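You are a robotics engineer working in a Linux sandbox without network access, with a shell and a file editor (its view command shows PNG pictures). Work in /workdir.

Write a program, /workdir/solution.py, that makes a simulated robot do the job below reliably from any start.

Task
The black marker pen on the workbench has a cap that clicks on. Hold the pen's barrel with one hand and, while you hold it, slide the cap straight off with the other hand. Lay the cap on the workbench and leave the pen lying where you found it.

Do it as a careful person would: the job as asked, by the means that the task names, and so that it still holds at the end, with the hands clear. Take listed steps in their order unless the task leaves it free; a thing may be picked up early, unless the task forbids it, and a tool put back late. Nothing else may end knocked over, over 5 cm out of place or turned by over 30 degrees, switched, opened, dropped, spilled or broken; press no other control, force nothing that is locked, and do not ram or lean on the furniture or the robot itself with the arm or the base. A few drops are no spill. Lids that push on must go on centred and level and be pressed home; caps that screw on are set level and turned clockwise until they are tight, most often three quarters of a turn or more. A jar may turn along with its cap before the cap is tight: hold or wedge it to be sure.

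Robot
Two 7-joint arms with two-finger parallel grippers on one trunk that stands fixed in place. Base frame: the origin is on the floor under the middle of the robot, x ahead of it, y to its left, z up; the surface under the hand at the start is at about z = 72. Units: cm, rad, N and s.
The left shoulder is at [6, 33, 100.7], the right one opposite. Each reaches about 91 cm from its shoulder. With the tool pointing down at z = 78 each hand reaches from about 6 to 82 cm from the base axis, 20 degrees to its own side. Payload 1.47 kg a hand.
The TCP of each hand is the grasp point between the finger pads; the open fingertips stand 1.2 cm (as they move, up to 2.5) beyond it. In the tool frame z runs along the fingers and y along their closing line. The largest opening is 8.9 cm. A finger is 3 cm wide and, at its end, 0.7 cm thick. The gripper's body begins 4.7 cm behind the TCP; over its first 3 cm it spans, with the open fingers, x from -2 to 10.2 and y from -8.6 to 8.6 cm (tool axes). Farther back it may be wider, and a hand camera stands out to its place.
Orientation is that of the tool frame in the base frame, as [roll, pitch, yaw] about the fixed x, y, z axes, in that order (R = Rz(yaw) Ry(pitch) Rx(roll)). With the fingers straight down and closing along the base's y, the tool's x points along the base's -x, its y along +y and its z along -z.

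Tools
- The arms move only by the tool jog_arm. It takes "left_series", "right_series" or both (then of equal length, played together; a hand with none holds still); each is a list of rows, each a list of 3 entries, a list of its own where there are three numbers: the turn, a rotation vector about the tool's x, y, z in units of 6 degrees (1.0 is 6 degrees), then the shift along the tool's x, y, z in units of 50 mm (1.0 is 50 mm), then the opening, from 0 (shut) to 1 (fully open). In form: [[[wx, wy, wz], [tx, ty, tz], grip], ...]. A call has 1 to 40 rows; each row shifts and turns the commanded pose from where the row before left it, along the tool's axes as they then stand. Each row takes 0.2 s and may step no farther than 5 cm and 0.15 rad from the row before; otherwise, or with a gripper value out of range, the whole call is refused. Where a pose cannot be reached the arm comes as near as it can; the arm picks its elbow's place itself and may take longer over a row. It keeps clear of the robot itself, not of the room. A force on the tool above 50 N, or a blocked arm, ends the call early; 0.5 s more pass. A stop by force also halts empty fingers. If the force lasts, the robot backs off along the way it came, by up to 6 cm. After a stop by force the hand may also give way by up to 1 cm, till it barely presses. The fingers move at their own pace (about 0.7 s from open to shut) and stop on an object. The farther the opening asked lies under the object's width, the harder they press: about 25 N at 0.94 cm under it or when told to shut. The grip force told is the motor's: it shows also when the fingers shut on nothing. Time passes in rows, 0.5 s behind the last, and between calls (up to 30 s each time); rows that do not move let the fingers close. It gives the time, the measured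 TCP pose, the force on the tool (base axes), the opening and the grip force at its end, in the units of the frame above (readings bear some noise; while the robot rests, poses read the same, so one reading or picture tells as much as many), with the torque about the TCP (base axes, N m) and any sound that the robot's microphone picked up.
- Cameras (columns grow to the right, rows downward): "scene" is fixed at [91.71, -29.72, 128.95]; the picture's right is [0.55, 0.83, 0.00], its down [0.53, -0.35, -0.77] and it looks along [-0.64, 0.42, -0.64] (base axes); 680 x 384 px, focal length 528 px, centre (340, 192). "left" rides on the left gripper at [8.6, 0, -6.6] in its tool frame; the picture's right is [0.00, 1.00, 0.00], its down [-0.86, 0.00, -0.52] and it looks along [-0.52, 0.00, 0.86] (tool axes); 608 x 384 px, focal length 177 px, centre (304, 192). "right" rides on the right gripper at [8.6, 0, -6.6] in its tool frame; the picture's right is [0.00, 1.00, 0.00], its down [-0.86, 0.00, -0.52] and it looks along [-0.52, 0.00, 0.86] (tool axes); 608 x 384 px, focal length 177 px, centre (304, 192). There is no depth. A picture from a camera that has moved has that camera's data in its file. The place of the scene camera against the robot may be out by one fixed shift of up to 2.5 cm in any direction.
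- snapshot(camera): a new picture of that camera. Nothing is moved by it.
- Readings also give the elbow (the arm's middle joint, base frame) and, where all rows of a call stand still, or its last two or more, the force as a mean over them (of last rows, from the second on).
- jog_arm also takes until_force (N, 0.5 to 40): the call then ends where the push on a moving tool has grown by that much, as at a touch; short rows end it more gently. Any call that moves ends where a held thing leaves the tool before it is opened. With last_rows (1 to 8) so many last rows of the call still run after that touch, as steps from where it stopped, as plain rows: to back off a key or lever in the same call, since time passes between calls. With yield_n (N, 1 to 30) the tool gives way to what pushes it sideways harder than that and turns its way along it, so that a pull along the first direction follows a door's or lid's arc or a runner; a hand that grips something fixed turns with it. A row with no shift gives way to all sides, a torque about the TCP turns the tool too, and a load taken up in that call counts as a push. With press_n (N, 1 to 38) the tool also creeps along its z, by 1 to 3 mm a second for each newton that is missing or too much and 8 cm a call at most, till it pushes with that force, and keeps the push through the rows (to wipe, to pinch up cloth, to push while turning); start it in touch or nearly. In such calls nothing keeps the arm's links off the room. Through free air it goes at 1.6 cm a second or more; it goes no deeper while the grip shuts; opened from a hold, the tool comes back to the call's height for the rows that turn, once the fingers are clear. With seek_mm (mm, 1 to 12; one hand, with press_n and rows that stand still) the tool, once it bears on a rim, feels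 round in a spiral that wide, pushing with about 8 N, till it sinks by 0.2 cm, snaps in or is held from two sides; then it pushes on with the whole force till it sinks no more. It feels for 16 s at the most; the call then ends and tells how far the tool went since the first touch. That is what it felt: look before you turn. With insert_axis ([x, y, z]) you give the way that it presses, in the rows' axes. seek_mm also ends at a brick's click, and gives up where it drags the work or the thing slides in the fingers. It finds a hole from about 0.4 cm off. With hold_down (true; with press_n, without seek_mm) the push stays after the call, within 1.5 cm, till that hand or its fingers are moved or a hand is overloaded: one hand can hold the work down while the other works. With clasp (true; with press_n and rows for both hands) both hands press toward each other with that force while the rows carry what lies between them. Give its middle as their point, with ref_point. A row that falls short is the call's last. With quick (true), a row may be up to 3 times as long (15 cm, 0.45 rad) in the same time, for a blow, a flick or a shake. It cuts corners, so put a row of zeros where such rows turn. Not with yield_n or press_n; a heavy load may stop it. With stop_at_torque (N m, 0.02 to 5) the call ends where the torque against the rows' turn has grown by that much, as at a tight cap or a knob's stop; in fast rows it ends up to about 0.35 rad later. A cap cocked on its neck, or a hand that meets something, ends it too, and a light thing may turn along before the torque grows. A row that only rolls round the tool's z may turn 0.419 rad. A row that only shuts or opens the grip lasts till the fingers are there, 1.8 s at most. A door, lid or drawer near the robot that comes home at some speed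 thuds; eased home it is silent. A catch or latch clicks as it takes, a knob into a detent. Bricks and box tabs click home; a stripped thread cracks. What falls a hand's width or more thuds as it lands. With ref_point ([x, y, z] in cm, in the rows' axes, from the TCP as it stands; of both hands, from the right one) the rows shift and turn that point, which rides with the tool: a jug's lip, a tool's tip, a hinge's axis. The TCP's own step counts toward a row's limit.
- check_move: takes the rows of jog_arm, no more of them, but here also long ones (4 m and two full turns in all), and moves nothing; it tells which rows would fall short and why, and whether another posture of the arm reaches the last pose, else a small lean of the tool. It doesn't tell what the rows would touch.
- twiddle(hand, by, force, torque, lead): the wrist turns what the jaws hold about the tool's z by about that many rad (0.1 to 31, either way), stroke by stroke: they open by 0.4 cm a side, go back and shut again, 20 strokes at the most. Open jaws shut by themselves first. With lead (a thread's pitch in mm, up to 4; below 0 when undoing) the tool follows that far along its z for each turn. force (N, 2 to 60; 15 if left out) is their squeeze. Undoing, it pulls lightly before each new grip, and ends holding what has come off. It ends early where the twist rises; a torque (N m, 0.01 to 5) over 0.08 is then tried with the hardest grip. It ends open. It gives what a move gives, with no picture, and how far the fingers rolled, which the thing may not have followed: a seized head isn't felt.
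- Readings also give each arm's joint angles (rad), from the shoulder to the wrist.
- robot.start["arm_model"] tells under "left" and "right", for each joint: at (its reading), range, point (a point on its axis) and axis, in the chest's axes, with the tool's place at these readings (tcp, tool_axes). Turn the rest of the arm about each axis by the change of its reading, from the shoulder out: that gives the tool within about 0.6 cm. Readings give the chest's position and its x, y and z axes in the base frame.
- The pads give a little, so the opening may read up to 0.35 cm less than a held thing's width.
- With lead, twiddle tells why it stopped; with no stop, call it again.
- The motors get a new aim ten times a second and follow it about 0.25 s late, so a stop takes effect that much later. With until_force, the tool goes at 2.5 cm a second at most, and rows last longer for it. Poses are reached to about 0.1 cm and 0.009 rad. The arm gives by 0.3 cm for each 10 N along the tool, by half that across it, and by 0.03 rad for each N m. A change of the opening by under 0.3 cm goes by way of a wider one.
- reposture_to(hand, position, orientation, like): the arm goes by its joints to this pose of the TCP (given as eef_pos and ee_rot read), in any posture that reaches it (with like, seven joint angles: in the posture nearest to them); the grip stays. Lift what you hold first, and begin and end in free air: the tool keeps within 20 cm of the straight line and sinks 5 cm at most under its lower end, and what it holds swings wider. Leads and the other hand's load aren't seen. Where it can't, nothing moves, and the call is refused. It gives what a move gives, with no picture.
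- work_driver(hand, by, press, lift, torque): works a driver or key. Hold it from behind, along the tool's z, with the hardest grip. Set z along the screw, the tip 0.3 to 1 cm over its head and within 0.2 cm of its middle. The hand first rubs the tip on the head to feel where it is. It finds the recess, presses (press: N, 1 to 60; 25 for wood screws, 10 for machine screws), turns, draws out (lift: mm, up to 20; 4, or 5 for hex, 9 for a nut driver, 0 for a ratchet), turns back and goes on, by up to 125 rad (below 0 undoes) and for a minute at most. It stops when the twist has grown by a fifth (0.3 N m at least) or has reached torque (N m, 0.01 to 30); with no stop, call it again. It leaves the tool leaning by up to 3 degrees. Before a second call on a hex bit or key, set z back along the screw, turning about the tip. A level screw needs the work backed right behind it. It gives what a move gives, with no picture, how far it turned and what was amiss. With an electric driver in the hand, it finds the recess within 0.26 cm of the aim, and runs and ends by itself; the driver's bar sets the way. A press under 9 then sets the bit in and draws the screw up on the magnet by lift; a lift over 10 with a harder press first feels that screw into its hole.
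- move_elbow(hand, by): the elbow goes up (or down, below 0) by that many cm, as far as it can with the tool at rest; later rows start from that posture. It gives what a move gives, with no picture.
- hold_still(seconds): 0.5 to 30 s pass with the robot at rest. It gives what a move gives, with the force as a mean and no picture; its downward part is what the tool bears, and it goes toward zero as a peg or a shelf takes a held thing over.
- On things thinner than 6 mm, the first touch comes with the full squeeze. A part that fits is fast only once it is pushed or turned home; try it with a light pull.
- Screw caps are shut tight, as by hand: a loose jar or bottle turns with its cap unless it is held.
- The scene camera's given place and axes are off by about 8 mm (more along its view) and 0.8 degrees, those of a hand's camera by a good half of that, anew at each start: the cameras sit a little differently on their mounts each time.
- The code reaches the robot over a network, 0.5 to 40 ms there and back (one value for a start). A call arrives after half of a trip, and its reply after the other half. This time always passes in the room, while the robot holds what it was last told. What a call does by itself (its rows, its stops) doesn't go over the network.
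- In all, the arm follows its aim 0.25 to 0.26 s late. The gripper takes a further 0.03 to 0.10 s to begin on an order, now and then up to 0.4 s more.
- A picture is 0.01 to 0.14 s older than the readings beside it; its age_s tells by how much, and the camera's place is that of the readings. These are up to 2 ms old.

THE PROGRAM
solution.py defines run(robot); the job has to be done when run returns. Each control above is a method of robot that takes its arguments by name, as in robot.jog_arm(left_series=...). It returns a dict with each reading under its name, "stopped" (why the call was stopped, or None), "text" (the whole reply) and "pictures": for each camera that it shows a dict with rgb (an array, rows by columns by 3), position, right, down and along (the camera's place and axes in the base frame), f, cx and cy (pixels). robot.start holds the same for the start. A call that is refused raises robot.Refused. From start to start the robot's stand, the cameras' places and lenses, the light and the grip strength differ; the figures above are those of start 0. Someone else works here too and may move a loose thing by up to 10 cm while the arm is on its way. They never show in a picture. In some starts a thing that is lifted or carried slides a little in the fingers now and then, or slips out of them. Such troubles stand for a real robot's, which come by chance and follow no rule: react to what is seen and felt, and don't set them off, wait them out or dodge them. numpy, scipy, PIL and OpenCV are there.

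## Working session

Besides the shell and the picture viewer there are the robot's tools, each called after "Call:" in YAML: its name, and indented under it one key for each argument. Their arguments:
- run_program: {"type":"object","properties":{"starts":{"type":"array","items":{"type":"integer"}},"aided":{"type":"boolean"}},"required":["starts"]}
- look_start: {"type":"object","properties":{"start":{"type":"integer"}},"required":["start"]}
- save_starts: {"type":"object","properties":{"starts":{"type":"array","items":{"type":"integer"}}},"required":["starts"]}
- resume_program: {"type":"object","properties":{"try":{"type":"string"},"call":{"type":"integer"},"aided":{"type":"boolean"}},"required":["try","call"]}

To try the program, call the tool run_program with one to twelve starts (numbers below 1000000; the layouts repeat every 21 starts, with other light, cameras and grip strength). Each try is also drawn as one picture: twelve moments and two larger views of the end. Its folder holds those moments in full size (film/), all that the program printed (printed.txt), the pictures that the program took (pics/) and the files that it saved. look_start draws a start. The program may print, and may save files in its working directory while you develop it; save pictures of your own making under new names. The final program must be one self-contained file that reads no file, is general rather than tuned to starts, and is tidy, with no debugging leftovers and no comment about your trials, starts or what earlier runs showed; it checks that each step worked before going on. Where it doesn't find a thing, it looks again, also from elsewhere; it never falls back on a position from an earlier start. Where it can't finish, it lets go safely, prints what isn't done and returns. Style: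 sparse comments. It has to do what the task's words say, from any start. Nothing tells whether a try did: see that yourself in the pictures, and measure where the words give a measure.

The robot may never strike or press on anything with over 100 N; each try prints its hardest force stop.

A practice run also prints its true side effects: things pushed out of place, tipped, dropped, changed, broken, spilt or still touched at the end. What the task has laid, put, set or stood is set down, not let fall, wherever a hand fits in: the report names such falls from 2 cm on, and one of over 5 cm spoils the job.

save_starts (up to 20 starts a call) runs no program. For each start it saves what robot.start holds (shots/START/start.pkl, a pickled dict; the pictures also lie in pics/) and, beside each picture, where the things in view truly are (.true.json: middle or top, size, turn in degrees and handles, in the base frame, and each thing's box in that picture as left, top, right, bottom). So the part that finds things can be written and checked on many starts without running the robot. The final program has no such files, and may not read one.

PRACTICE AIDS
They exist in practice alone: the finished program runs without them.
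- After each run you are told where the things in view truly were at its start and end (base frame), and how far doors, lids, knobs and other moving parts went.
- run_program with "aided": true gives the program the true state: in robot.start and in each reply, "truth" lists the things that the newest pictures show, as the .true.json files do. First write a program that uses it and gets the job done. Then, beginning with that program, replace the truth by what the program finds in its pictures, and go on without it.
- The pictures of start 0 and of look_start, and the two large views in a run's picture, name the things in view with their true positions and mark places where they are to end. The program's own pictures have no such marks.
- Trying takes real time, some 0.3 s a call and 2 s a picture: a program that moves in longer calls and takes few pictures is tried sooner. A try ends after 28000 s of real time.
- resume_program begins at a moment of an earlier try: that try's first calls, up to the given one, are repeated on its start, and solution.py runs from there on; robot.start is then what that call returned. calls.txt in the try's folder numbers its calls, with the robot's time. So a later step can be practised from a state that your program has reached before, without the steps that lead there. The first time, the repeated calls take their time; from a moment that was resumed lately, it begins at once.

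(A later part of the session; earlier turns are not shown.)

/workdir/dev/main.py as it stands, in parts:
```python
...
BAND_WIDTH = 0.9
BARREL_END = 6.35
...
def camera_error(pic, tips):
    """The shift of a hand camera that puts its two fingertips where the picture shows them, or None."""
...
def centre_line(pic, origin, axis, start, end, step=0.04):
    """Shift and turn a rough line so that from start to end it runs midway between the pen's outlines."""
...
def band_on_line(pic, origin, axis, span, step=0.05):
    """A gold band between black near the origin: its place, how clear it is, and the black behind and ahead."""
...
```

```bash
cd /workdir; ls; ls dev runs; cat dev/main.py
```

```text
dev
pics
runs
shots
solution.py
start0
dev:
geo.py
lib.py
main.py
mont.py
ov.py
ov0.png
ov12.png
ov15.png
ov18.png
ov3.png
ov6.png
ov9.png
t.png
tc.py
tv.py
vision.py
wrap.py

runs:
003_start7
004_start7
005_start0
005_start1
005_start2
005_start3
005_start4
005_start5
"""Take the cap off a marker pen that lies on the workbench.

Both hands lean away from each other, cameras outward, so that they fit on the short pen. One holds the
barrel where it lies; the other slides the cap off along the pen's axis and lays it on free bench.
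"""
from dataclasses import dataclass

import cv2
import numpy as np
from scipy import ndimage
from scipy.spatial.transform import Rotation

UP = np.array([0.0, 0.0, 1.0])
SIDE = {"left": 1.0, "right": -1.0}
BENCH_Z = 72.0

# The pen, in cm. Lengths along it count from the middle of its gold band.
RADIUS = 0.76
BAND_WIDTH = 0.9
BARREL_END = 6.35
CAP_END = 4.05
CAP_LENGTH = 3.6
NIB_END = 3.05

# The hands.
LEAN = np.radians(19)
TIP_X, TIP_Z, TIP_THICKNESS = 1.5, 2.48, 0.7  # the fingertip's corner on the camera's side, in the tool frame
TIP_DEPTH = TIP_Z * np.cos(LEAN) + TIP_X * np.sin(LEAN)
FULL_GAP = 8.9
STRADDLE_GAP = 3.8
GRIP_INSET = 1.3
HOVER = 7.0
PULL = 4.2
CAMERA_OUT_POSTURE = [0.2, 0.2, 0.25, 2.1, 0.0, 0.9, 1.9]


class Trouble(Exception):
    """A step did not work."""


@dataclass
class Pen:
    band: np.ndarray
    axis: np.ndarray  # toward the nib
    front: float  # how far the thick black part reaches beyond the band

    @property
    def bare(self):
        return self.front < (NIB_END + CAP_END) / 2 - 0.2

    @property
    def barrel_grip(self):
        return self.band - (BARREL_END - GRIP_INSET) * self.axis

    def distance(self, other):
        return max(flat_distance(self.band, other.band), flat_distance(self.barrel_grip, other.barrel_grip))


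def unit(v):
    return v / np.linalg.norm(v)


def flat_distance(a, b):
    return np.linalg.norm((a - b)[:2])


def at_height(point, z):
    return np.array([point[0], point[1], z])


def tool_frame(outward, lean=LEAN):
    """Fingers down, with the wrist and the camera leaning toward outward."""
    x = np.cos(lean) * outward - np.sin(lean) * UP
    z = -np.sin(lean) * outward - np.cos(lean) * UP
    return np.column_stack([x, np.cross(z, x), z])


# Seeing

def project(pic, points):
    d = points - pic["position"]
    depth = np.maximum(d @ pic["along"], 1e-3)
    return (pic["cx"] - 0.5 + pic["f"] * (d @ pic["right"]) / depth,
            pic["cy"] - 0.5 + pic["f"] * (d @ pic["down"]) / depth)


def sample(pic, points):
    """The colours seen at a grid of base-frame points, and which of the points are in the picture."""
    rgb = np.asarray(pic["rgb"], np.float32) + 4
    u, v = project(pic, points)
    seen = (u >= 0) & (v >= 0) & (u <= rgb.shape[1] - 1) & (v <= rgb.shape[0] - 1)
    u, v = (np.where(seen, w, 0).astype(np.float32) for w in (u, v))
    return cv2.remap(rgb, u, v, cv2.INTER_LINEAR), seen


def camera_error(pic, tips):
    """The shift of a hand camera that puts its two fingertips where the picture shows them, or None."""
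    grey = np.asarray(pic["rgb"], np.float32).mean(2)
    misses = []
    for u, v in zip(*project(pic, tips)):
        left, top = round(u) - 28, round(v) - 25
        window = grey[top:top + 60, left:left + 57]
        labels, count = ndimage.label(ndimage.binary_opening(window < 0.5 * np.median(window[:12]), np.ones((3, 3))))
        if not count:
            return None
        rows, columns = np.nonzero(labels == 1 + np.bincount(labels.ravel())[1:].argmax())
        edge = columns[rows < rows.min() + 3]
        if rows.min() == 0 or rows.max() < 59 or not 5 < np.ptp(edge) < 18:
            return None
        misses.append(np.array([left + edge.mean() - u, top + rows.min() - 0.5 - v]))
    if np.any(abs(misses[0] - misses[1]) > (10, 3)):
        return None
    du, dv = np.mean(misses, axis=0)
    ray = tips.mean(0) - pic["position"]
    shift = -(du * pic["right"] + dv * pic["down"]) * (ray @ pic["along"]) / pic["f"]
    return shift - (shift @ unit(ray)) * unit(ray)


def dark_rods(pic, z, cell=0.125):
    """Middle, direction and length of each dark, slim patch lying at height z."""
    def disc(size):
        return cv2.getStructuringElement(cv2.MORPH_ELLIPSE, (int(size / cell) | 1,) * 2)

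    x, y = np.meshgrid(np.arange(25, 90, cell), np.arange(-45, 45, cell), indexing="ij")
    rgb, seen = sample(pic, np.dstack([x, y, np.full_like(x, z)]))
    grey = np.where(seen, cv2.GaussianBlur(rgb.mean(2), (0, 0), 1), 1).astype(np.float32)
    shade = grey / cv2.morphologyEx(grey, cv2.MORPH_CLOSE, disc(4.5))
    for level in (0.4, 0.55, 0.7):
        mask = cv2.morphologyEx(((shade < level) & seen).astype(np.uint8), cv2.MORPH_CLOSE, disc(1.0))
        labels, _ = ndimage.label(cv2.morphologyEx(mask, cv2.MORPH_OPEN, disc(0.6)))
        for label, box in enumerate(ndimage.find_objects(labels), 1):
            inside = labels[box] == label
            xy = np.column_stack([x[box][inside], y[box][inside]])
            if len(xy) * cell**2 < 2.5:
                continue
            spread, axes = np.linalg.eigh(np.cov(xy.T))
            width, length = np.sqrt(12 * spread)
            if 0.7 < width < 3.5 and 2.5 < length < 17:
                yield np.append(xy.mean(0), z), np.append(axes[:, 1], 0), length


def sight_side(pic, point, axis):
    return unit(np.cross(axis, point - pic["position"]))


def strip(pic, origin, axis, s, t):
    """The picture straightened along a line: rows at s along it, columns at t across the line of sight."""
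    return sample(pic, origin + s[:, None, None] * axis + t[None, :, None] * sight_side(pic, origin, axis))


def without_glints(grey, step):
    return ndimage.grey_opening(grey, size=(1, round(0.8 / step) | 1))


def slant(pic, point, axis):
    """How far along its axis the pen's near surface seems shifted in this picture."""
    d = point - pic["position"]
    return RADIUS * (d @ axis) / np.linalg.norm(np.cross(d, axis))


def centre_line(pic, origin, axis, start, end, step=0.04):
    """Shift and turn a rough line so that from start to end it runs midway between the pen's outlines."""
    stations = np.linspace(start, end, 9)
    s = (stations[:, None] + np.linspace(-0.3, 0.3, 7)).ravel()
    t = np.arange(-2.4, 2.401, step)
    r = round(RADIUS / step)
    for _ in range(3):
        grey = strip(pic, origin, axis, s, t)[0].mean(2).reshape(len(stations), -1, len(t)).mean(1)
        edge = ndimage.gaussian_filter1d(np.log(without_glints(grey, step)), 0.12 / step, axis=1, order=1)
        paired = np.sqrt(np.clip(-edge[:, :-2 * r], 0, None) * np.clip(edge[:, 2 * r:], 0, None))
        offset, strength = t[r:-r][paired.argmax(1)], paired.max(1) + 1e-6
        weight = strength
        for _ in range(4):
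            slope, shift = np.polyfit(stations, offset, 1, w=weight)
            weight = strength / (1 + ((offset - shift - slope * stations) / 0.15) ** 2)
        across = np.cross(UP, axis)
        across /= across @ sight_side(pic, origin, axis)
        origin, axis = origin + shift * across, unit(axis + np.clip(slope, -0.3, 0.3) * across)
    return origin, axis


def profile(pic, origin, axis, s, step=0.1):
    """Darkness and yellowness along a line, against the bench on both sides of it."""
    t = np.arange(-2.0, 2.001, step)
    rgb, seen = strip(pic, origin, axis, s, t)
    grey = rgb.mean(2)
    bench = (grey[:, t < -1.4].mean(1) + grey[:, t > 1.4].mean(1)) / 2
    dark = 1 - np.median(without_glints(grey, step)[:, abs(t) < 0.55], axis=1) / bench
    tint = np.log(rgb[..., :2].mean(2) + 20) - np.log(rgb[..., 2] + 20)
    yellow = tint[:, abs(t) < 0.55].mean(1) - np.median(tint[:, abs(t) > 1.4])
    seen = seen.all(1)
    return np.where(seen, np.maximum(dark, 0), 0), np.where(seen, yellow, 0)


def band_on_line(pic, origin, axis, span, step=0.05):
    """A gold band between black near the origin: its place, how clear it is, and the black behind and ahead."""
    def window(signal, shift, size=BAND_WIDTH):
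        return np.roll(ndimage.uniform_filter1d(signal, round(size / step)), -round(shift / step))

    s = np.arange(-span - 9, span + 9, step)
    dark, yellow = profile(pic, origin, axis, s)
    gold = yellow - 0.5 * dark
    flanks = np.minimum(window(dark, -1.2), window(dark, 1.2))
    contrast = window(gold, 0) - np.maximum(window(gold, -1.2), window(gold, 1.2))
    contrast[(flanks < 0.2) | (abs(s) > span) | (window(yellow, 0) < 0.02)] = 0
    k = contrast.argmax()
    if contrast[k] < 0.2:
        return None
    place = s[k] - slant(pic, origin + s[k] * axis, axis)
    reach = []
    for way in (-1, 1):
        run = k + way * np.arange(round(0.9 / step), round(8.9 / step))
        light = run[dark[run] < 0.6 * np.median(dark[run[:round(1 / step)]])]
        end = s[light[0] if len(light) else run[-1]]
        reach.append(abs(end - place) - 0.8 * abs(slant(pic, origin + end * axis, axis)))
    return origin + place * axis, contrast[k] + flanks[k], reach[0], reach[1]


def find_pen(pic, z, expected=None):
    """The best match for the pen, with or without its cap, in a picture, or None."""
    guesses = [(at_height(expected.band, z), expected.axis)] if expected else []
    for middle, axis, length in dark_rods(pic, z):
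        half = max(length / 2 - 0.8, 0.8)
        middle, axis = centre_line(pic, middle, axis, -half, half)
        found = band_on_line(pic, middle, axis, half + 3)
        if found:
            guesses += [(found[0], axis), (found[0], -axis)]
    best, best_score = None, 0.5
    for band, axis in guesses:
        band, axis = centre_line(pic, band, axis, 0.9 - BARREL_END, -BAND_WIDTH)
        found = band_on_line(pic, band, axis, 2.0)
        if found is None:
            continue
        band, score, back, front = found
        if abs(back - BARREL_END) > 1.0 or not 1.0 < front < CAP_END + CAP_LENGTH:
            continue
        score -= 0.1 * abs(back - BARREL_END)
        if expected:
            score += 0.1 * (axis @ expected.axis)
        if score > best_score:
            best, best_score = Pen(band, axis, front), score
    return best


def find_cap(pic, z, pen):
    """The middle of a loose cap that lies near the pen but apart from it, or None."""
    nib = pen.band + NIB_END * pen.axis
    s = np.arange(-4.0, 4.01, 0.1)
    for middle, axis, length in dark_rods(pic, z):
        from_nib = middle - nib
        from_pen = from_nib - np.clip(from_nib @ pen.axis, -NIB_END - BARREL_END, 0) * pen.axis
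        if length > CAP_LENGTH + 2.5 or not 1.6 < np.linalg.norm(from_pen[:2]) < 12:
            continue
        middle, axis = centre_line(pic, middle, axis, -1.0, 1.0)
        dark, _ = profile(pic, middle, axis, s)
        if dark[abs(s) < 1.2].min() > 0.4 and max(dark[s < 0].min(), dark[s > 0].min()) < 0.25:
            return middle
    return None


def free_spot(pic, z, pen):
    """A patch of plain bench for the cap, straight ahead of the nib if that is free."""
    across = np.cross(UP, pen.axis)
    s, t = np.meshgrid(np.arange(-2.8, 2.81, 0.2), np.arange(-2.6, 2.61, 0.2), indexing="ij")

    def patch(middle):
        rgb, seen = sample(pic, at_height(middle, z) + s[..., None] * pen.axis + t[..., None] * across)
        return np.log(cv2.blur(rgb, (3, 3))), seen

    spots = [pen.band + ahead * pen.axis + aside * across
             for aside in (0, -4, 4, -7, 7) for ahead in (9.0, 7.5)]
    patches = [patch(spot) for spot in spots]
    bench = np.median(np.concatenate([colour[seen] for colour, seen in patches]), axis=0)
    clutter = []
    for colour, seen in patches:
        change = colour - bench
        odd = (np.ptp(change, axis=2) > 0.25) | (change.mean(2) < -0.7) | ~seen
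        clutter.append(max(odd.mean(), 0.02))
    return spots[int(np.argmin(clutter))]


# Moving

class Hand:
    def __init__(self, body, name):
        self.body, self.name = body, name
        self.opening = min(self.gap / FULL_GAP, 1.0)
        self.camera_errors = []

    @property
    def position(self):
        return np.array(self.body.readings[f"{self.name}_eef_pos"], float)

    @property
    def frame(self):
        return Rotation.from_euler("xyz", self.body.readings[f"{self.name}_ee_rot"]).as_matrix()

    @property
    def outward(self):
        return unit(np.cross(UP, self.frame[:, 1]))

    @property
    def gap(self):
        return self.body.readings[f"{self.name}_finger_gap"]

    @property
    def holding(self):
        return 1.1 < self.gap < 2.3

    def look(self):
        """A picture whose camera's place is corrected by where it has shown the fingertips."""
        pic = self.body.look(self.name)
        if abs(self.gap - STRADDLE_GAP) < 0.3:
            half = (self.gap + TIP_THICKNESS) / 2
            tips = self.position + np.array([[TIP_X, -half, TIP_Z], [TIP_X, half, TIP_Z]]) @ self.frame.T
            error = camera_error(pic, tips)
            if error is not None:
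                self.camera_errors.append(self.frame.T @ error)
        if not self.camera_errors:
            return pic
        return {**pic, "position": pic["position"] + self.frame @ np.median(self.camera_errors, axis=0)}

    def jog(self, rows, **options):
        """Play rows; tells whether they were stopped."""
        self.body.readings = self.body.robot.jog_arm(**{f"{self.name}_series": rows}, **options)
        return bool(self.body.readings["stopped"])

    def travel(self, shift, frame=None, step=3.0, **options):
        """A straight move by a base-frame shift; tells whether it was stopped."""
        now = self.frame
        turn = np.zeros(3) if frame is None else Rotation.from_matrix(now.T @ frame).as_rotvec()
        count = int(np.clip(np.ceil(max(np.linalg.norm(shift) / step, np.linalg.norm(turn) / 0.1)), 1, 40))
        rows = []
        for _ in range(count):
            rows.append([(turn / count / np.radians(6)).tolist(), (now.T @ shift / count / 5).tolist(), self.opening])
            now = now @ Rotation.from_rotvec(turn / count).as_matrix()
        return self.jog(rows, **options)

    def move_to(self, position, frame=None, tolerance=0.6, step=3.0):
        for _ in range(3):
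            if self.travel(position - self.position, frame, step):
                raise Trouble(f"the {self.name} hand was stopped on its way")
            if np.linalg.norm(position - self.position) < tolerance:
                return
        if np.linalg.norm(position - self.position) > 0.6:
            raise Trouble(f"the {self.name} hand cannot reach its place")

    def rise_to(self, z):
        if self.position[2] < z - 0.5:
            self.travel((z - self.position[2]) * UP, step=2.0)

    def touch_down(self, depth):
        """Go down until something is felt; tells whether it was."""
        return self.travel(-depth * UP, step=0.2, until_force=3)

    def set_gaps(self, gaps):
        openings = [float(np.clip(gap / FULL_GAP, 0, 1)) for gap in gaps]
        self.opening = openings[-1]
        self.jog([[[0, 0, 0], [0, 0, 0], opening] for opening in openings])

    def shut(self):
        self.set_gaps([2.9, 2.4, 2.0, 1.6, 1.2, 0.8, 0.0])

    def release(self):
        """Open by small steps, so that a round thing is not set rolling."""
        self.set_gaps([*np.arange(max(self.gap - 0.6, 0.35), STRADDLE_GAP - 0.35, 0.35), STRADDLE_GAP])

    def turn_camera_out(self, x):
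        place = np.array([x, 20 * SIDE[self.name], BENCH_Z + 20])
        self.opening = STRADDLE_GAP / FULL_GAP
        self.rise_to(place[2])
        self.move_to(place, step=4.0)
        frame = tool_frame(np.array([0.0, SIDE[self.name], 0.0]), lean=0)
        self.body.readings = self.body.robot.reposture_to(
            hand=self.name, position=place.tolist(), like=CAMERA_OUT_POSTURE,
            orientation=Rotation.from_matrix(frame).as_euler("xyz").tolist())


class Body:
    def __init__(self, robot):
        self.robot, self.readings = robot, robot.start
        self.hands = {name: Hand(self, name) for name in SIDE}

    def look(self, camera):
        return self.robot.snapshot(camera=camera)["pictures"][camera]


# The job

class Job:
    def __init__(self, robot):
        self.body = Body(robot)
        self.bench = BENCH_Z
        self.barrel_hand, self.cap_hand = self.body.hands["right"], self.body.hands["left"]
        self.home = None
        self.cap_spot = None

    @property
    def pen_z(self):
        return self.bench + RADIUS

    def above(self, point, clearance):
        """The TCP's place when the fingertips are this far above the bench."""
        return at_height(point, self.bench + TIP_DEPTH + clearance)

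    def stand_by(self, hand, x=46.0, height=18.0):
        hand.rise_to(self.bench + 12)
        outward = np.array([0.0, SIDE[hand.name], 0.0])
        hand.move_to(np.array([x, 0.0, self.bench + height]) + 18 * outward, tool_frame(outward, lean=0))

    def search(self, expected=None):
        for x, height in ((46, 18), (54, 26), (40, 26), (50, 12)):
            for hand in self.body.hands.values():
                self.stand_by(hand, x, height)
            for camera in ("right", "left", "scene"):
                pen = find_pen(self.body.look(camera), self.pen_z, expected)
                if pen:
                    return pen
        raise Trouble("the pen was not found")

    def assign_hands(self, pen):
        """The hand on the cap's side takes the cap."""
        if pen.axis[1] * SIDE[self.cap_hand.name] < -0.1:
            self.barrel_hand, self.cap_hand = self.cap_hand, self.barrel_hand
            self.stand_by(self.cap_hand)

    def sight_pen(self, pen):
        """Bring the barrel hand over the barrel, following the pen until it is seen where expected."""
        for _ in range(6):
            self.assign_hands(pen)
            hand = self.barrel_hand
            hand.rise_to(self.above(pen.band, HOVER)[2])
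            hand.move_to(self.above(pen.barrel_grip, HOVER), tool_frame(-pen.axis))
            seen = find_pen(hand.look(), self.pen_z, pen)
            if seen and seen.distance(pen) < 1.5:
                return seen
            pen = seen or self.search(pen)
        raise Trouble("the pen was not seen steadily")

    def grip(self, hand, point, outward):
        """Straddle the pen, feel for the bench and shut just above it."""
        hand.move_to(self.above(point, 2.5), tool_frame(outward), tolerance=0.12, step=1.5)
        touched = hand.touch_down(4.5)
        surface = hand.position[2] - TIP_DEPTH
        if not touched or surface > self.bench + 0.9:
            raise Trouble(f"the {hand.name} fingers did not get down to the bench")
        hand.travel(0.15 * UP)
        hand.shut()
        if not hand.holding:
            raise Trouble(f"the {hand.name} fingers did not get hold of the pen")
        self.bench = surface

    def hold_barrel(self, pen):
        """Grip the barrel; gives the pen as the fingers have lined it up."""
        hand = self.barrel_hand
        self.grip(hand, pen.barrel_grip, -pen.axis)
        axis = -hand.outward
        band = at_height(hand.position, self.pen_z) + ((pen.band - hand.position) @ axis) * axis
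        return Pen(band, axis, pen.front)

    def hold_cap(self, pen):
        """Look at the held pen from its other end, choose a place for the cap, and grip it."""
        hand = self.cap_hand
        rough = pen.band + (max(pen.front, CAP_END) - GRIP_INSET) * pen.axis
        hand.move_to(self.above(rough + pen.axis, HOVER), tool_frame(pen.axis))
        pic = hand.look()
        found = refine_pen(pic, pen.band, pen.axis, np.array([-2.5, -1.9, -1.3, 1.3, 1.9, 2.5, 3.1]))
        if found is None or flat_distance(found[0].band, pen.band) > 1.8:
            raise Trouble("the pen is not held where it should be")
        seen = found[0]
        end = seen.front if seen.front > CAP_END + 0.7 else CAP_END
        shift = (seen.band - pen.band) @ pen.axis / 2
        self.cap_spot = free_spot(pic, self.bench, pen)
        self.grip(hand, pen.band + (shift + end - GRIP_INSET) * pen.axis, pen.axis)

    def pull_cap(self, pen):
        start = self.cap_hand.position
        self.cap_hand.travel(PULL * pen.axis, step=0.3, until_force=25)
        if not (self.barrel_hand.holding and self.cap_hand.holding):
            raise Trouble("a hand lost its hold during the pull")
        if (self.cap_hand.position - start) @ pen.axis < PULL - 0.6:
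            raise Trouble("the cap did not come off")

    def carry(self, hand, point, frame=None):
        """Take what the hand holds to a point, just clear of the bench, and lay it down there."""
        hand.travel(0.6 * UP, step=0.3)
        for _ in range(2):
            if hand.holding and flat_distance(point, hand.position) > 0.5:
                hand.travel(at_height(point - hand.position, 0), frame, step=0.8)
        if hand.holding:
            hand.touch_down(1.5)
        hand.release()

    def let_go(self):
        for hand in (self.cap_hand, self.barrel_hand):
            if hand.gap < STRADDLE_GAP - 0.5:
                if hand.holding and hand.position[2] > self.above(hand.position, 0.45)[2]:
                    hand.touch_down(3.0)
                hand.release()
        for hand in (self.cap_hand, self.barrel_hand):
            hand.rise_to(self.above(hand.position, HOVER)[2])

    def uncap(self, pen):
        pen = self.hold_barrel(pen)
        self.hold_cap(pen)
        self.home = self.home or pen
        self.pull_cap(pen)
        self.carry(self.cap_hand, self.cap_spot + (CAP_LENGTH / 2 - GRIP_INSET) * pen.axis)

    def put_back(self, pen):
        self.stand_by(self.cap_hand)
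        self.hold_barrel(pen)
        self.carry(self.barrel_hand, self.home.barrel_grip, tool_frame(-self.home.axis))

    def cap_lies_apart(self, pen):
        for camera in (self.cap_hand.name, self.barrel_hand.name, "scene"):
            pic = self.body.look(camera)
            for near in (self.cap_spot, pen.band + 6 * pen.axis):
                if find_cap(pic, self.pen_z, pen, near) is not None:
                    return True
        return False

    def do(self):
        """Gives what is still not done, or None."""
        sightings = (find_pen(self.body.robot.start["pictures"][camera], self.pen_z)
                     for camera in ("right", "left", "scene"))
        pen = next(filter(None, sightings), None)
        for hand in self.body.hands.values():
            hand.turn_camera_out(46.0)
        pen = pen or self.search()
        undone = "the cap is still on the pen"
        for _ in range(7):
            pen = self.sight_pen(pen)
            try:
                if not (self.home and pen.bare):
                    self.uncap(pen)
                elif pen.distance(self.home) > 2.0:
                    undone = "the pen is not back where it lay"
                    self.put_back(pen)
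                elif self.cap_lies_apart(pen):
                    return None
                else:
                    return "the cap is off, but it was not seen lying on the bench"
                self.let_go()
            except Trouble as trouble:
                print(f"Trying again: {trouble}.")
                self.let_go()
                self.stand_by(self.cap_hand)
        return undone

    def withdraw(self):
        self.let_go()
        for hand in self.body.hands.values():
            self.stand_by(hand)


def run(robot):
    job = Job(robot)
    try:
        undone = job.do()
    except (Trouble, robot.Refused) as trouble:
        undone = str(trouble)
    try:
        job.withdraw()
    except (Trouble, robot.Refused) as trouble:
        print(f"The hands could not be taken fully clear: {trouble}.")
    print(f"Not done: {undone}." if undone else "Done: the cap lies on the bench and the pen where it was found.")
```

```bash
cd /workdir; for f in wrap.py tv.py tc.py mont.py; do echo "=== $f"; cat dev/$f; done; ls runs/005_start0 runs/005_start0/pics
```

```text
=== wrap.py


# ---- practice wrapper ----
np.set_printoptions(precision=2, suppress=True, linewidth=200)
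_truth = {}
def _note(r):
    for t in r.get("truth") or []:
        if "marker" in t["name"]: _truth[t["name"][7:]] = (t["centre"], t["yaw"])
class _Spy:
    def __init__(s, r): s._r = r; s.start = r.start; s.Refused = r.Refused; _note(r.start)
    def __getattr__(s, n):
        f = getattr(s._r, n)
        def g(**k):
            r = f(**k); _note(r)
            if n == "snapshot": print("  snap", k["camera"], "TRUTH", _truth)
            elif "left_eef_pos" in r:
                h = k.get("hand") or ("left" if "left_series" in k else "right")
                heard = [l for l in r["text"].split("\n") if "heard" in l]
                print(" ", r["clock"], n[:3], h, len(k.get(h + "_series", [])), r[h + "_eef_pos"], r[h + "_ee_rot"], "gap", r["left_finger_gap"], r["right_finger_gap"], "F", r.get(h + "_mean force") or r[h + "_wrist_force"], (r["stopped"] or "")[:90], *heard)
            return r
        return g
def _logged(name):
    f = globals()[name]
    def g(*a, **k):
        r = f(*a, **k); print(name, r); return r
    globals()[name] = g
for _n in ("find_pen", "find_cap", "free_spot"): _logged(_n)
_hc = Job.hold_cap
def _hold_cap(s, pen):
    f = globals()["refine_pen"]; _logged("refine_pen"); print("held", pen)
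    try: return _hc(s, pen)
    finally: globals()["refine_pen"] = f
Job.hold_cap = _hold_cap
_run = run
def run(robot):
    _run(_Spy(robot))
=== tv.py
import sys,pickle,json,time;sys.path.insert(0,'dev')
from main import *
np.set_printoptions(precision=2,suppress=True,linewidth=200)
E={c:[] for c in ('left','right','scene')}
for i in range(40):
    s=pickle.load(open(f'shots/{i}/start.pkl','rb'))
    T={t['name']:t for t in json.load(open(f'shots/{i}/pics/000_left.true.json'))['things']}
    band=np.array(T['marker cap']['centre'])-[0,2.25,0]
    for c in E:
        p=find_pen(s['pictures'][c],72.8)
        if p is None: print(i,c,'NONE');continue
        e=np.r_[(p.band-band)[:2],np.degrees(np.arctan2(p.axis[0],p.axis[1])),p.front]
        if np.linalg.norm(e[:2])>4 or abs(e[2])>4 or abs(e[3]-4.1)>0.7: print(i,c,e)
        else:E[c].append(e)
for c in E: print(c,len(E[c]),np.mean(E[c],0),np.std(E[c],0))
=== tc.py
import sys,glob,json,re;sys.path.insert(0,'dev')
from main import *
np.set_printoptions(precision=2,suppress=True,linewidth=200)
def load(f):
    j=json.load(open(f[:-4]+'.json'));p={k:(np.array(v) if isinstance(v,list) else v) for k,v in j.items()};p['rgb']=cv2.imread(f)[:,:,::-1];return p
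for d in sorted(glob.glob('runs/005*')):
    tr=[eval(l.split('TRUTH')[1]) for l in open(d+'/printed.txt') if 'TRUTH' in l]
    fs=[f for f in sorted(glob.glob(d+'/pics/*.png')) if '/000_' not in f]
    for f,T in list(zip(fs,tr))[:4]:
        p=load(f);C=np.c_[p['right'],p['down'],p['along']];Ct=np.array([[0,1,0],[-.856,0,-.5169],[-.5169,0,.856]]).T
        R=C@Ct.T;tcp=p['position']-R@[8.6,0,-6.6]
        e=camera_error(p,tcp+np.array([[1.5,-2.25,2.48],[1.5,2.25,2.48]])@R.T)
        band=np.array(T['pen'][0])+[0,1.65,0]
        out=[]
        for q in (p,{**p,'position':p['position']+(e if e is not None else 0)}):
            pen=find_pen(q,72.78);r=band_on_line(q,band,np.array([0,1.,0]),2)
            out.append((None if pen is None else np.r_[(pen.band-band)[:2],np.degrees(np.arctan2(*pen.axis[:2])),pen.front], None if r is None else round(r[0][1]-band[1],2)))
        print(f[9:],None if e is None else R.T@e,*out[0],'|',*out[1],find_cap(q,72.8,Pen(band,np.array([0,1.,0]),2)))
=== mont.py
import sys,glob,cv2,numpy as np
rows=[]
for d in sys.argv[2:]:
    fs=[f for f in sorted(glob.glob(d+'/pics/*.png')) if '/000_' not in f and 'scene' not in f][:int(sys.argv[1])]
    ims=[]
    for f in fs:
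        im=cv2.resize(cv2.imread(f)[90:290,234:374],None,fx=2,fy=2,interpolation=cv2.INTER_CUBIC)
        cv2.putText(im,d.split('_')[-1]+' '+f.split('/')[-1][:-4],(3,15),0,0.5,(0,0,255),1);ims.append(im)
    while len(ims)<int(sys.argv[1]):ims.append(np.zeros((400,280,3),np.uint8))
    rows.append(np.vstack(ims))
cv2.imwrite('dev/t.png',np.hstack(rows))
runs/005_start0:
calls.txt
film
film.png
pics
printed.txt
solution.py

runs/005_start0/pics:
000_left.json
000_left.png
000_right.json
000_right.png
000_scene.json
000_scene.png
008_right.json
008_right.png
016_left.json
016_left.png
034_right.json
034_right.png
040_right.json
040_right.png
043_left.json
043_left.png
048_right.json
048_right.png
050_left.json
050_left.png
055_right.json
055_right.png
056_left.json
056_left.png
059_right.json
059_right.png
064_right.json
064_right.png
065_left.json
065_left.png
068_right.json
068_right.png
072_right.json
072_right.png
075_right.json
075_right.png
079_right.json
079_right.png
```

View /workdir/runs/005_start1/film.png

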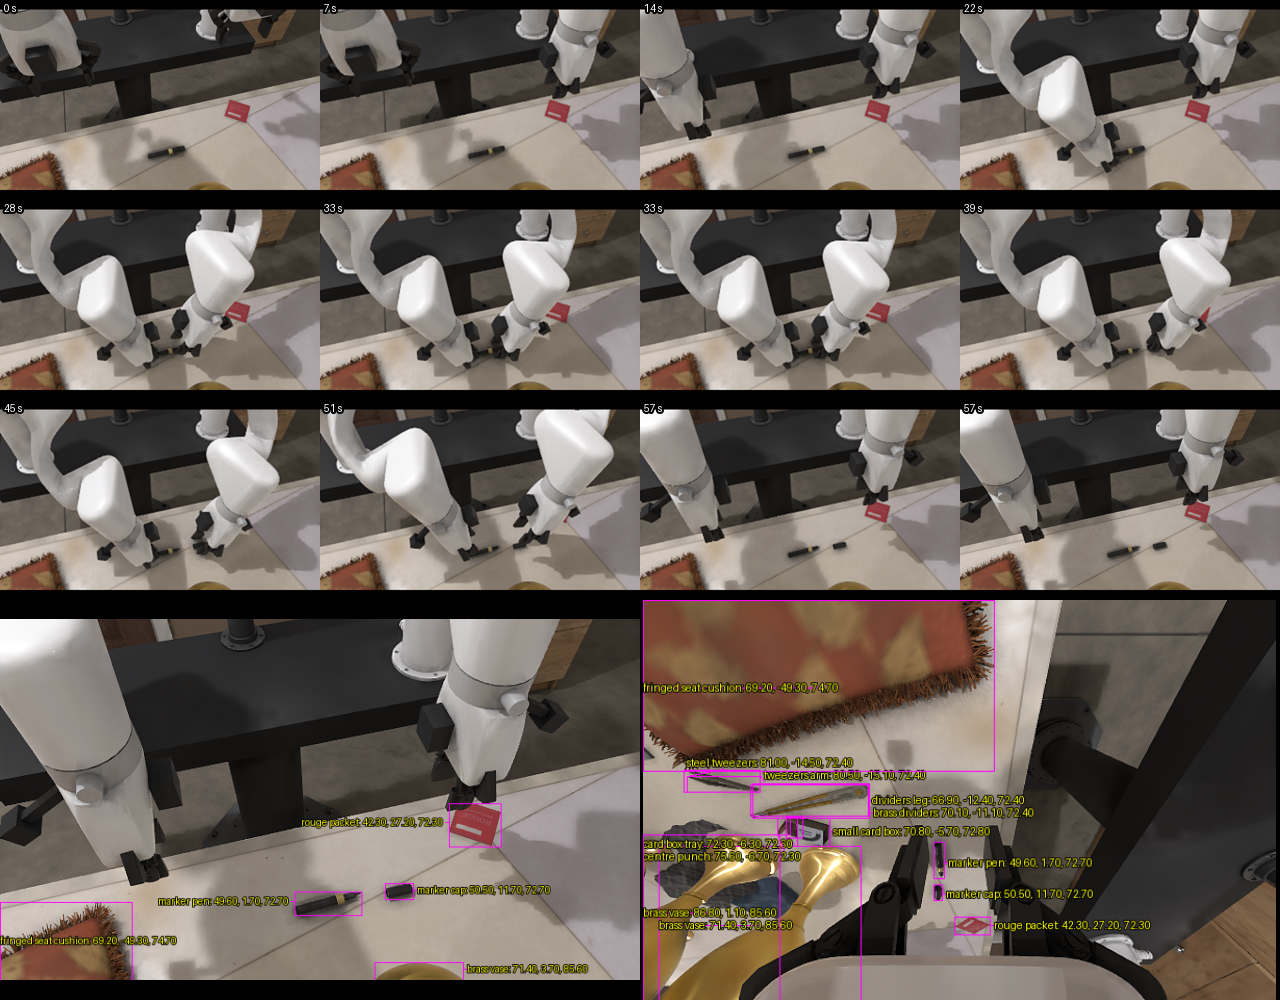

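```bash
cd /workdir; python dev/tc.py; cat runs/005_start1/printed.txt | cut -c1-220
```

```text
start0/pics/008_right.png [ 0.48 -0.2   0.38] [-0.22  0.43  1.13  4.34] 0.33 | [ 0.08 -0.59  1.66  4.14] -0.62 None
start0/pics/016_left.png [ 0.28 -0.05  0.22] None -0.23 | None 0.32 None
start0/pics/034_right.png [ 0.48 -0.2   0.38] [-0.16  0.48  1.61  1.72] None | [-0.02 -0.57  1.08  1.76] -0.45 [59.22 11.59 72.8 ]
start0/pics/040_right.png None [-0.6   0.29  0.86  1.06] 0.86 | [-0.6   0.29  0.86  1.06] 0.86 None
start1/pics/008_right.png [0.16 0.22 0.12] [-0.06 -0.53  0.16  4.01] -0.56 | [-0.3  -0.84  0.47  4.  ] -0.82 None
start1/pics/017_left.png [-0.22 -0.23 -0.17] [0.24 0.96 7.4  4.37] 0.94 | None 0.54 [44.77 -4.68 72.8 ]
start1/pics/038_right.png [0.15 0.22 0.12] None -0.32 | None -0.67 None
start1/pics/039_left.png [-0.22 -0.24 -0.17] None 1.21 | None 0.76 None
start2/pics/008_right.png [0.31 0.31 0.24] [0.43 0.14 1.44 4.12] 0.09 | [ 0.1  -0.55  1.29  4.02] -0.61 None
start2/pics/018_left.png [-0.22  0.16 -0.17] None 0.91 | None 0.46 None
start2/pics/037_right.png [0.31 0.3  0.24] [0.49 0.15 5.34 1.82] None | [ 0.15 -0.5   6.99  1.77] -0.5 [55.95 10.96 72.8 ]
start2/pics/038_left.png [-0.22  0.15 -0.18] [-0.06  1.24  5.23  1.46] 1.08 | [0.14 0.68 6.49 1.47] 0.53 [55.78 12.65 72.8 ]
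start3/pics/008_right.png [0.1  0.23 0.08] None -0.64 | None -0.85 None
start3/pics/015_left.png [ 0.   -0.14  0.  ] None 0.41 | None 0.46 None
start3/pics/035_right.png [0.1  0.23 0.08] None -0.47 | None -0.72 [60.44  9.87 72.8 ]
start3/pics/036_left.png [ 0.   -0.17  0.  ] [-0.06  0.88 -2.09  1.29] 0.73 | [-0.21  0.92 -2.    1.24] 0.78 [60.25 11.54 72.8 ]
start4/pics/008_right.png [-0.17 -0.41 -0.13] [-0.77 -0.92 -1.24  3.75] -0.88 | [-0.37 -0.57 -1.49  3.76] -0.58 [54.85 10.42 72.8 ]
start4/pics/017_left.png [ 0.31 -0.25  0.24] None -0.14 | None 0.46 [44.04 -6.36 72.8 ]
start4/pics/035_right.png [-0.17 -0.43 -0.14] [-0.48 -0.96  0.03  1.86] None | [-0.06 -0.6  -0.23  1.87] -0.5 [49.9   9.79 72.8 ]
start4/pics/036_left.png [ 0.31 -0.25  0.24] [0.24 0.03 0.49 1.48] -0.14 | [0.06 0.79 0.91 1.33] 0.66 [49.91 11.24 72.8 ]
start5/pics/008_right.png [ 0.18 -0.12  0.14] [-0.18 -0.5   1.38  4.14] -0.46 | [-0.27 -0.87  1.39  4.09] -0.9 None
start5/pics/017_left.png None [-0.21 -0.12  2.37  4.67] -0.1 | [-0.21 -0.12  2.37  4.67] -0.1 [59.78 -7.56 72.8 ]
start5/pics/036_right.png [ 0.18 -0.12  0.14] [-0.31 -0.41 -1.48  1.77] -0.37 | [-0.19 -0.83 -1.46  1.77] -0.72 [55.01 10.54 72.8 ]
start5/pics/037_left.png [0.38 0.36 0.3 ] [-0.47 -0.19 -1.44  1.54] -0.1 | [-0.03  0.75 -1.3   1.44] 0.65 [55.22 12.32 72.8 ]
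find_pen Pen(band=array([49.91,  2.71, 72.8 ]), axis=array([0.05, 1.  , 0.  ]), front=np.float64(4.020592010146883))
  1.4 jog left 3 [46.12, 20.45, 91.92] [-3.141, -0.002, 3.142] gap 3.76 8.88 F [-0.3, 0.0, 0.2] 
  7.3 rep left 0 [46.0, 20.01, 92.01] [3.138, -0.002, 1.567] gap 3.76 8.88 F [0.3, 0.1, 0.5] 
  8.4 jog right 3 [45.99, -20.22, 91.96] [-3.138, -0.005, 3.142] gap 3.76 3.76 F [0.0, 1.1, 0.9] 
  14.1 rep right 0 [45.98, -20.0, 92.0] [-3.14, -0.002, -1.571] gap 3.76 3.76 F [0.0, 0.6, 1.0] 
  16.0 jog right 7 [49.83, -2.33, 81.79] [3.135, 0.332, -1.621] gap 3.76 3.76 F [0.0, -1.4, -0.1] 
  snap right TRUTH {'pen': ([50.1, 1.7, 72.8], 0.0), 'cap': ([50.1, 5.6, 72.8], 0.0)}
find_pen Pen(band=array([50.13,  2.78, 72.8 ]), axis=array([0.03, 1.  , 0.  ]), front=np.float64(4.007878695460452))
  17.3 jog right 3 [49.84, -2.26, 77.63] [-3.14, 0.33, -1.602] gap 3.76 3.76 F [0.0, -0.7, -0.3] 
  18.0 jog right 1 [49.99, -2.15, 77.31] [-3.138, 0.33, -1.602] gap 3.76 3.76 F [0.4, 0.2, 0.3] 
  18.9 jog right 1 [50.04, -2.26, 77.3] [3.14, 0.337, -1.602] gap 3.76 3.76 F [-1.2, 0.8, 0.0] 
  22.4 jog right 23 [49.91, -2.34, 74.81] [3.14, 0.337, -1.602] gap 3.76 3.76 F [0.8, -0.3, 0.5] stopped in row 15 (right hand): the force on the tool changed by as much as was asked; the
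  23.1 jog right 1 [49.9, -2.34, 74.89] [3.14, 0.337, -1.602] gap 3.76 3.76 F [0.3, 0.3, 0.7] 
  25.2 jog right 7 [49.9, -2.35, 74.89] [3.14, 0.337, -1.602] gap 3.76 1.44 F [-0.06, 0.14, 0.03] 
held Pen(band=array([50.06,  2.78, 72.76]), axis=array([ 0.03,  1.  , -0.  ]), front=np.float64(4.007878695460452))
  26.9 jog left 6 [50.39, 6.69, 81.7] [-3.138, 0.333, 1.541] gap 3.76 1.44 F [0.8, 1.1, 0.4] 
  snap left TRUTH {'pen': ([50.0, 1.7, 72.8], -1.0), 'cap': ([50.1, 5.6, 72.8], -1.0)}
refine_pen (Pen(band=array([50.34,  4.29, 72.76]), axis=array([-0.06,  1.  ,  0.  ]), front=np.float64(4.1448559892576)), np.float32(1.1896533), np.float64(8.568500674799841))
free_spot [50.33 11.78 72.76]
  28.0 jog left 3 [50.04, 6.11, 77.5] [-3.139, 0.333, 1.541] gap 3.76 1.44 F [-0.5, -0.1, 0.6] 
  28.8 jog left 1 [50.12, 6.38, 77.24] [3.136, 0.33, 1.539] gap 3.76 1.44 F [0.4, -0.1, 0.1] 
  29.6 jog left 1 [50.15, 6.21, 77.31] [3.136, 0.33, 1.539] gap 3.76 1.44 F [0.3, 0.0, 0.0] 
  33.1 jog left 23 [50.1, 6.14, 74.8] [3.138, 0.328, 1.539] gap 3.76 1.44 F [-0.3, 0.3, 0.1] stopped in row 15 (left hand): the force on the tool changed by as much as was asked; the 
  33.8 jog left 1 [50.04, 6.05, 74.88] [3.136, 0.33, 1.539] gap 3.76 1.44 F [0.2, 0.0, -0.4] 
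  36.0 jog left 7 [50.07, 6.05, 74.89] [-3.14, 0.328, 1.541] gap 1.76 1.44 F [0.21, 0.07, 0.13] 
  39.3 jog left 14 [50.29, 10.42, 74.96] [3.141, 0.33, 1.537] gap 1.76 1.44 F [0.8, 1.0, -0.5]  heard: pop
  40.2 jog left 2 [50.19, 10.4, 75.71] [-3.14, 0.33, 1.539] gap 1.76 1.44 F [0.0, 0.1, -0.6] 
  41.3 jog left 3 [50.51, 12.22, 75.59] [-3.14, 0.33, 1.537] gap 1.76 1.44 F [0.1, 0.9, -0.7] 
  42.9 jog left 8 [50.53, 12.12, 74.91] [3.141, 0.33, 1.537] gap 1.76 1.44 F [-0.6, -0.3, 0.5] stopped in row 5 (left hand): the force on the tool changed by as much as was asked; the c
  45.4 jog left 8 [50.52, 12.13, 74.9] [3.141, 0.33, 1.537] gap 3.83 1.44 F [-0.11, 0.03, 0.22] 
  48.1 jog right 9 [49.89, -2.35, 74.88] [3.139, 0.337, -1.604] gap 3.83 3.8 F [-0.05, -0.02, 0.15] 
  49.5 jog left 4 [50.41, 12.02, 81.68] [3.141, 0.33, 1.539] gap 3.83 3.8 F [-0.2, 1.2, -0.1] 
  50.8 jog right 4 [49.92, -2.5, 81.85] [3.14, 0.335, -1.603] gap 3.83 3.8 F [-0.3, 0.4, -0.6] 
  51.5 jog right 1 [50.01, -2.23, 81.82] [3.14, 0.335, -1.603] gap 3.83 3.8 F [-0.2, 0.6, 0.1] 
  snap right TRUTH {'pen': ([49.6, 1.7, 72.7], 2.0), 'cap': ([50.5, 11.7, 72.7], -2.0)}
find_pen Pen(band=array([50.11,  2.85, 72.75]), axis=array([0.02, 1.  , 0.  ]), front=np.float64(1.873072672699959))
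  snap left TRUTH {'pen': ([49.6, 1.7, 72.7], 2.0), 'cap': ([50.5, 11.7, 72.7], -2.0)}
find_cap [50.84 12.63 72.75]
  52.7 jog left 2 [50.58, 12.12, 84.05] [3.141, 0.33, 1.538] gap 3.83 3.8 F [-0.3, 0.3, 0.1] 
  54.0 jog left 4 [45.89, 18.06, 90.08] [3.14, 0.002, 1.571] gap 3.83 3.8 F [-0.1, 0.8, -0.2] 
  54.9 jog right 2 [50.07, -2.17, 83.85] [3.14, 0.337, -1.604] gap 3.83 3.8 F [-0.3, 0.3, -0.9] 
  56.6 jog right 6 [46.02, -17.85, 89.95] [-3.141, -0.002, -1.569] gap 3.83 3.8 F [0.5, 0.9, 0.2] 
Done: the cap lies on the bench and the pen where it was found.
```

```bash
cd /workdir; cat > dev/td.py <<'E'
import sys,glob,json,re;sys.path.insert(0,'dev')
from main import *
np.set_printoptions(precision=2,suppress=True,linewidth=200)
def load(f):
    j=json.load(open(f[:-4]+'.json'));p={k:(np.array(v) if isinstance(v,list) else v) for k,v in j.items()};p['rgb']=cv2.imread(f)[:,:,::-1];return p
for d in sorted(glob.glob('runs/005*')):
    tr=[eval(l.split('TRUTH')[1]) for l in open(d+'/printed.txt') if 'TRUTH' in l]
    fs=[f for f in sorted(glob.glob(d+'/pics/*.png')) if '/000_' not in f]
    for f,T in list(zip(fs,tr))[:4]:
        if 'right' not in f: continue
        p=load(f);C=np.c_[p['right'],p['down'],p['along']];Ct=np.array([[0,1,0],[-.856,0,-.5169],[-.5169,0,.856]]).T
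        R=C@Ct.T;tcp=p['position']-R@[8.6,0,-6.6]
        e=camera_error(p,tcp+np.array([[1.5,-2.25,2.48],[1.5,2.25,2.48]])@R.T)
        band=np.array(T['pen'][0])+[0,1.65,0]
        q={**p,'position':p['position']+(e if e is not None else 0)}
        b,a=centre_line(q,band,np.array([0,1.,0]),0.9-BARREL_END,-BAND_WIDTH)
        r=band_on_line(q,b,a,2.0)
        print(f[9:],b-band,a,None if r is None else (r[0]-band,np.array(r[1:])))
E
python dev/td.py; python dev/mont.py 3 runs/005_start*
```

```text
start0/pics/008_right.png [0.08 0.   0.  ] [0.02 1.   0.  ] (array([ 0.07, -0.62,  0.  ]), array([0.8 , 6.52, 4.05]))
start0/pics/034_right.png [0.01 0.   0.  ] [0.02 1.   0.  ] (array([ 0.  , -0.45,  0.  ]), array([0.51, 6.45, 1.86]))
start0/pics/040_right.png [-0.6  0.   0. ] [-0.  1.  0.] (array([-0.6 ,  0.32,  0.  ]), array([0.66, 5.98, 1.06]))
start1/pics/008_right.png [-0.24 -0.    0.  ] [0.03 1.   0.  ] (array([-0.26, -0.87,  0.  ]), array([1.11, 5.78, 4.  ]))
start1/pics/038_right.png [-0.09  0.    0.  ] [-0.07  1.    0.  ] (array([-0.04, -0.65,  0.  ]), array([1.02, 5.79, 1.72]))
start2/pics/008_right.png [ 0.29 -0.    0.  ] [0.08 1.   0.  ] (array([ 0.25, -0.55,  0.  ]), array([0.99, 5.74, 3.83]))
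start2/pics/037_right.png [0.26 0.01 0.  ] [0.13 0.99 0.  ] (array([ 0.21, -0.39,  0.  ]), array([0.84, 5.85, 1.82]))
start3/pics/008_right.png [0.55 0.27 0.  ] [0.11 0.99 0.  ] (array([ 0.43, -0.91,  0.  ]), array([0.67, 6.11, 3.44]))
start3/pics/035_right.png [-0.91  0.03  0.  ] [-0.19  0.98  0.  ] None
start4/pics/008_right.png [-0.3  0.   0. ] [0. 1. 0.] (array([-0.3 , -0.58,  0.  ]), array([1.07, 6.19, 4.04]))
start4/pics/035_right.png [-0.12 -0.    0.  ] [-0.02  1.    0.  ] (array([-0.11, -0.46,  0.  ]), array([0.95, 6.15, 1.82]))
start5/pics/008_right.png [0.13 0.   0.  ] [0.1 1.  0. ] (array([ 0.05, -0.85,  0.  ]), array([0.92, 6.52, 3.76]))
start5/pics/036_right.png [-0.21  0.    0.  ] [-0.02  1.    0.  ] (array([-0.19, -0.72,  0.  ]), array([0.74, 6.56, 1.77]))
```

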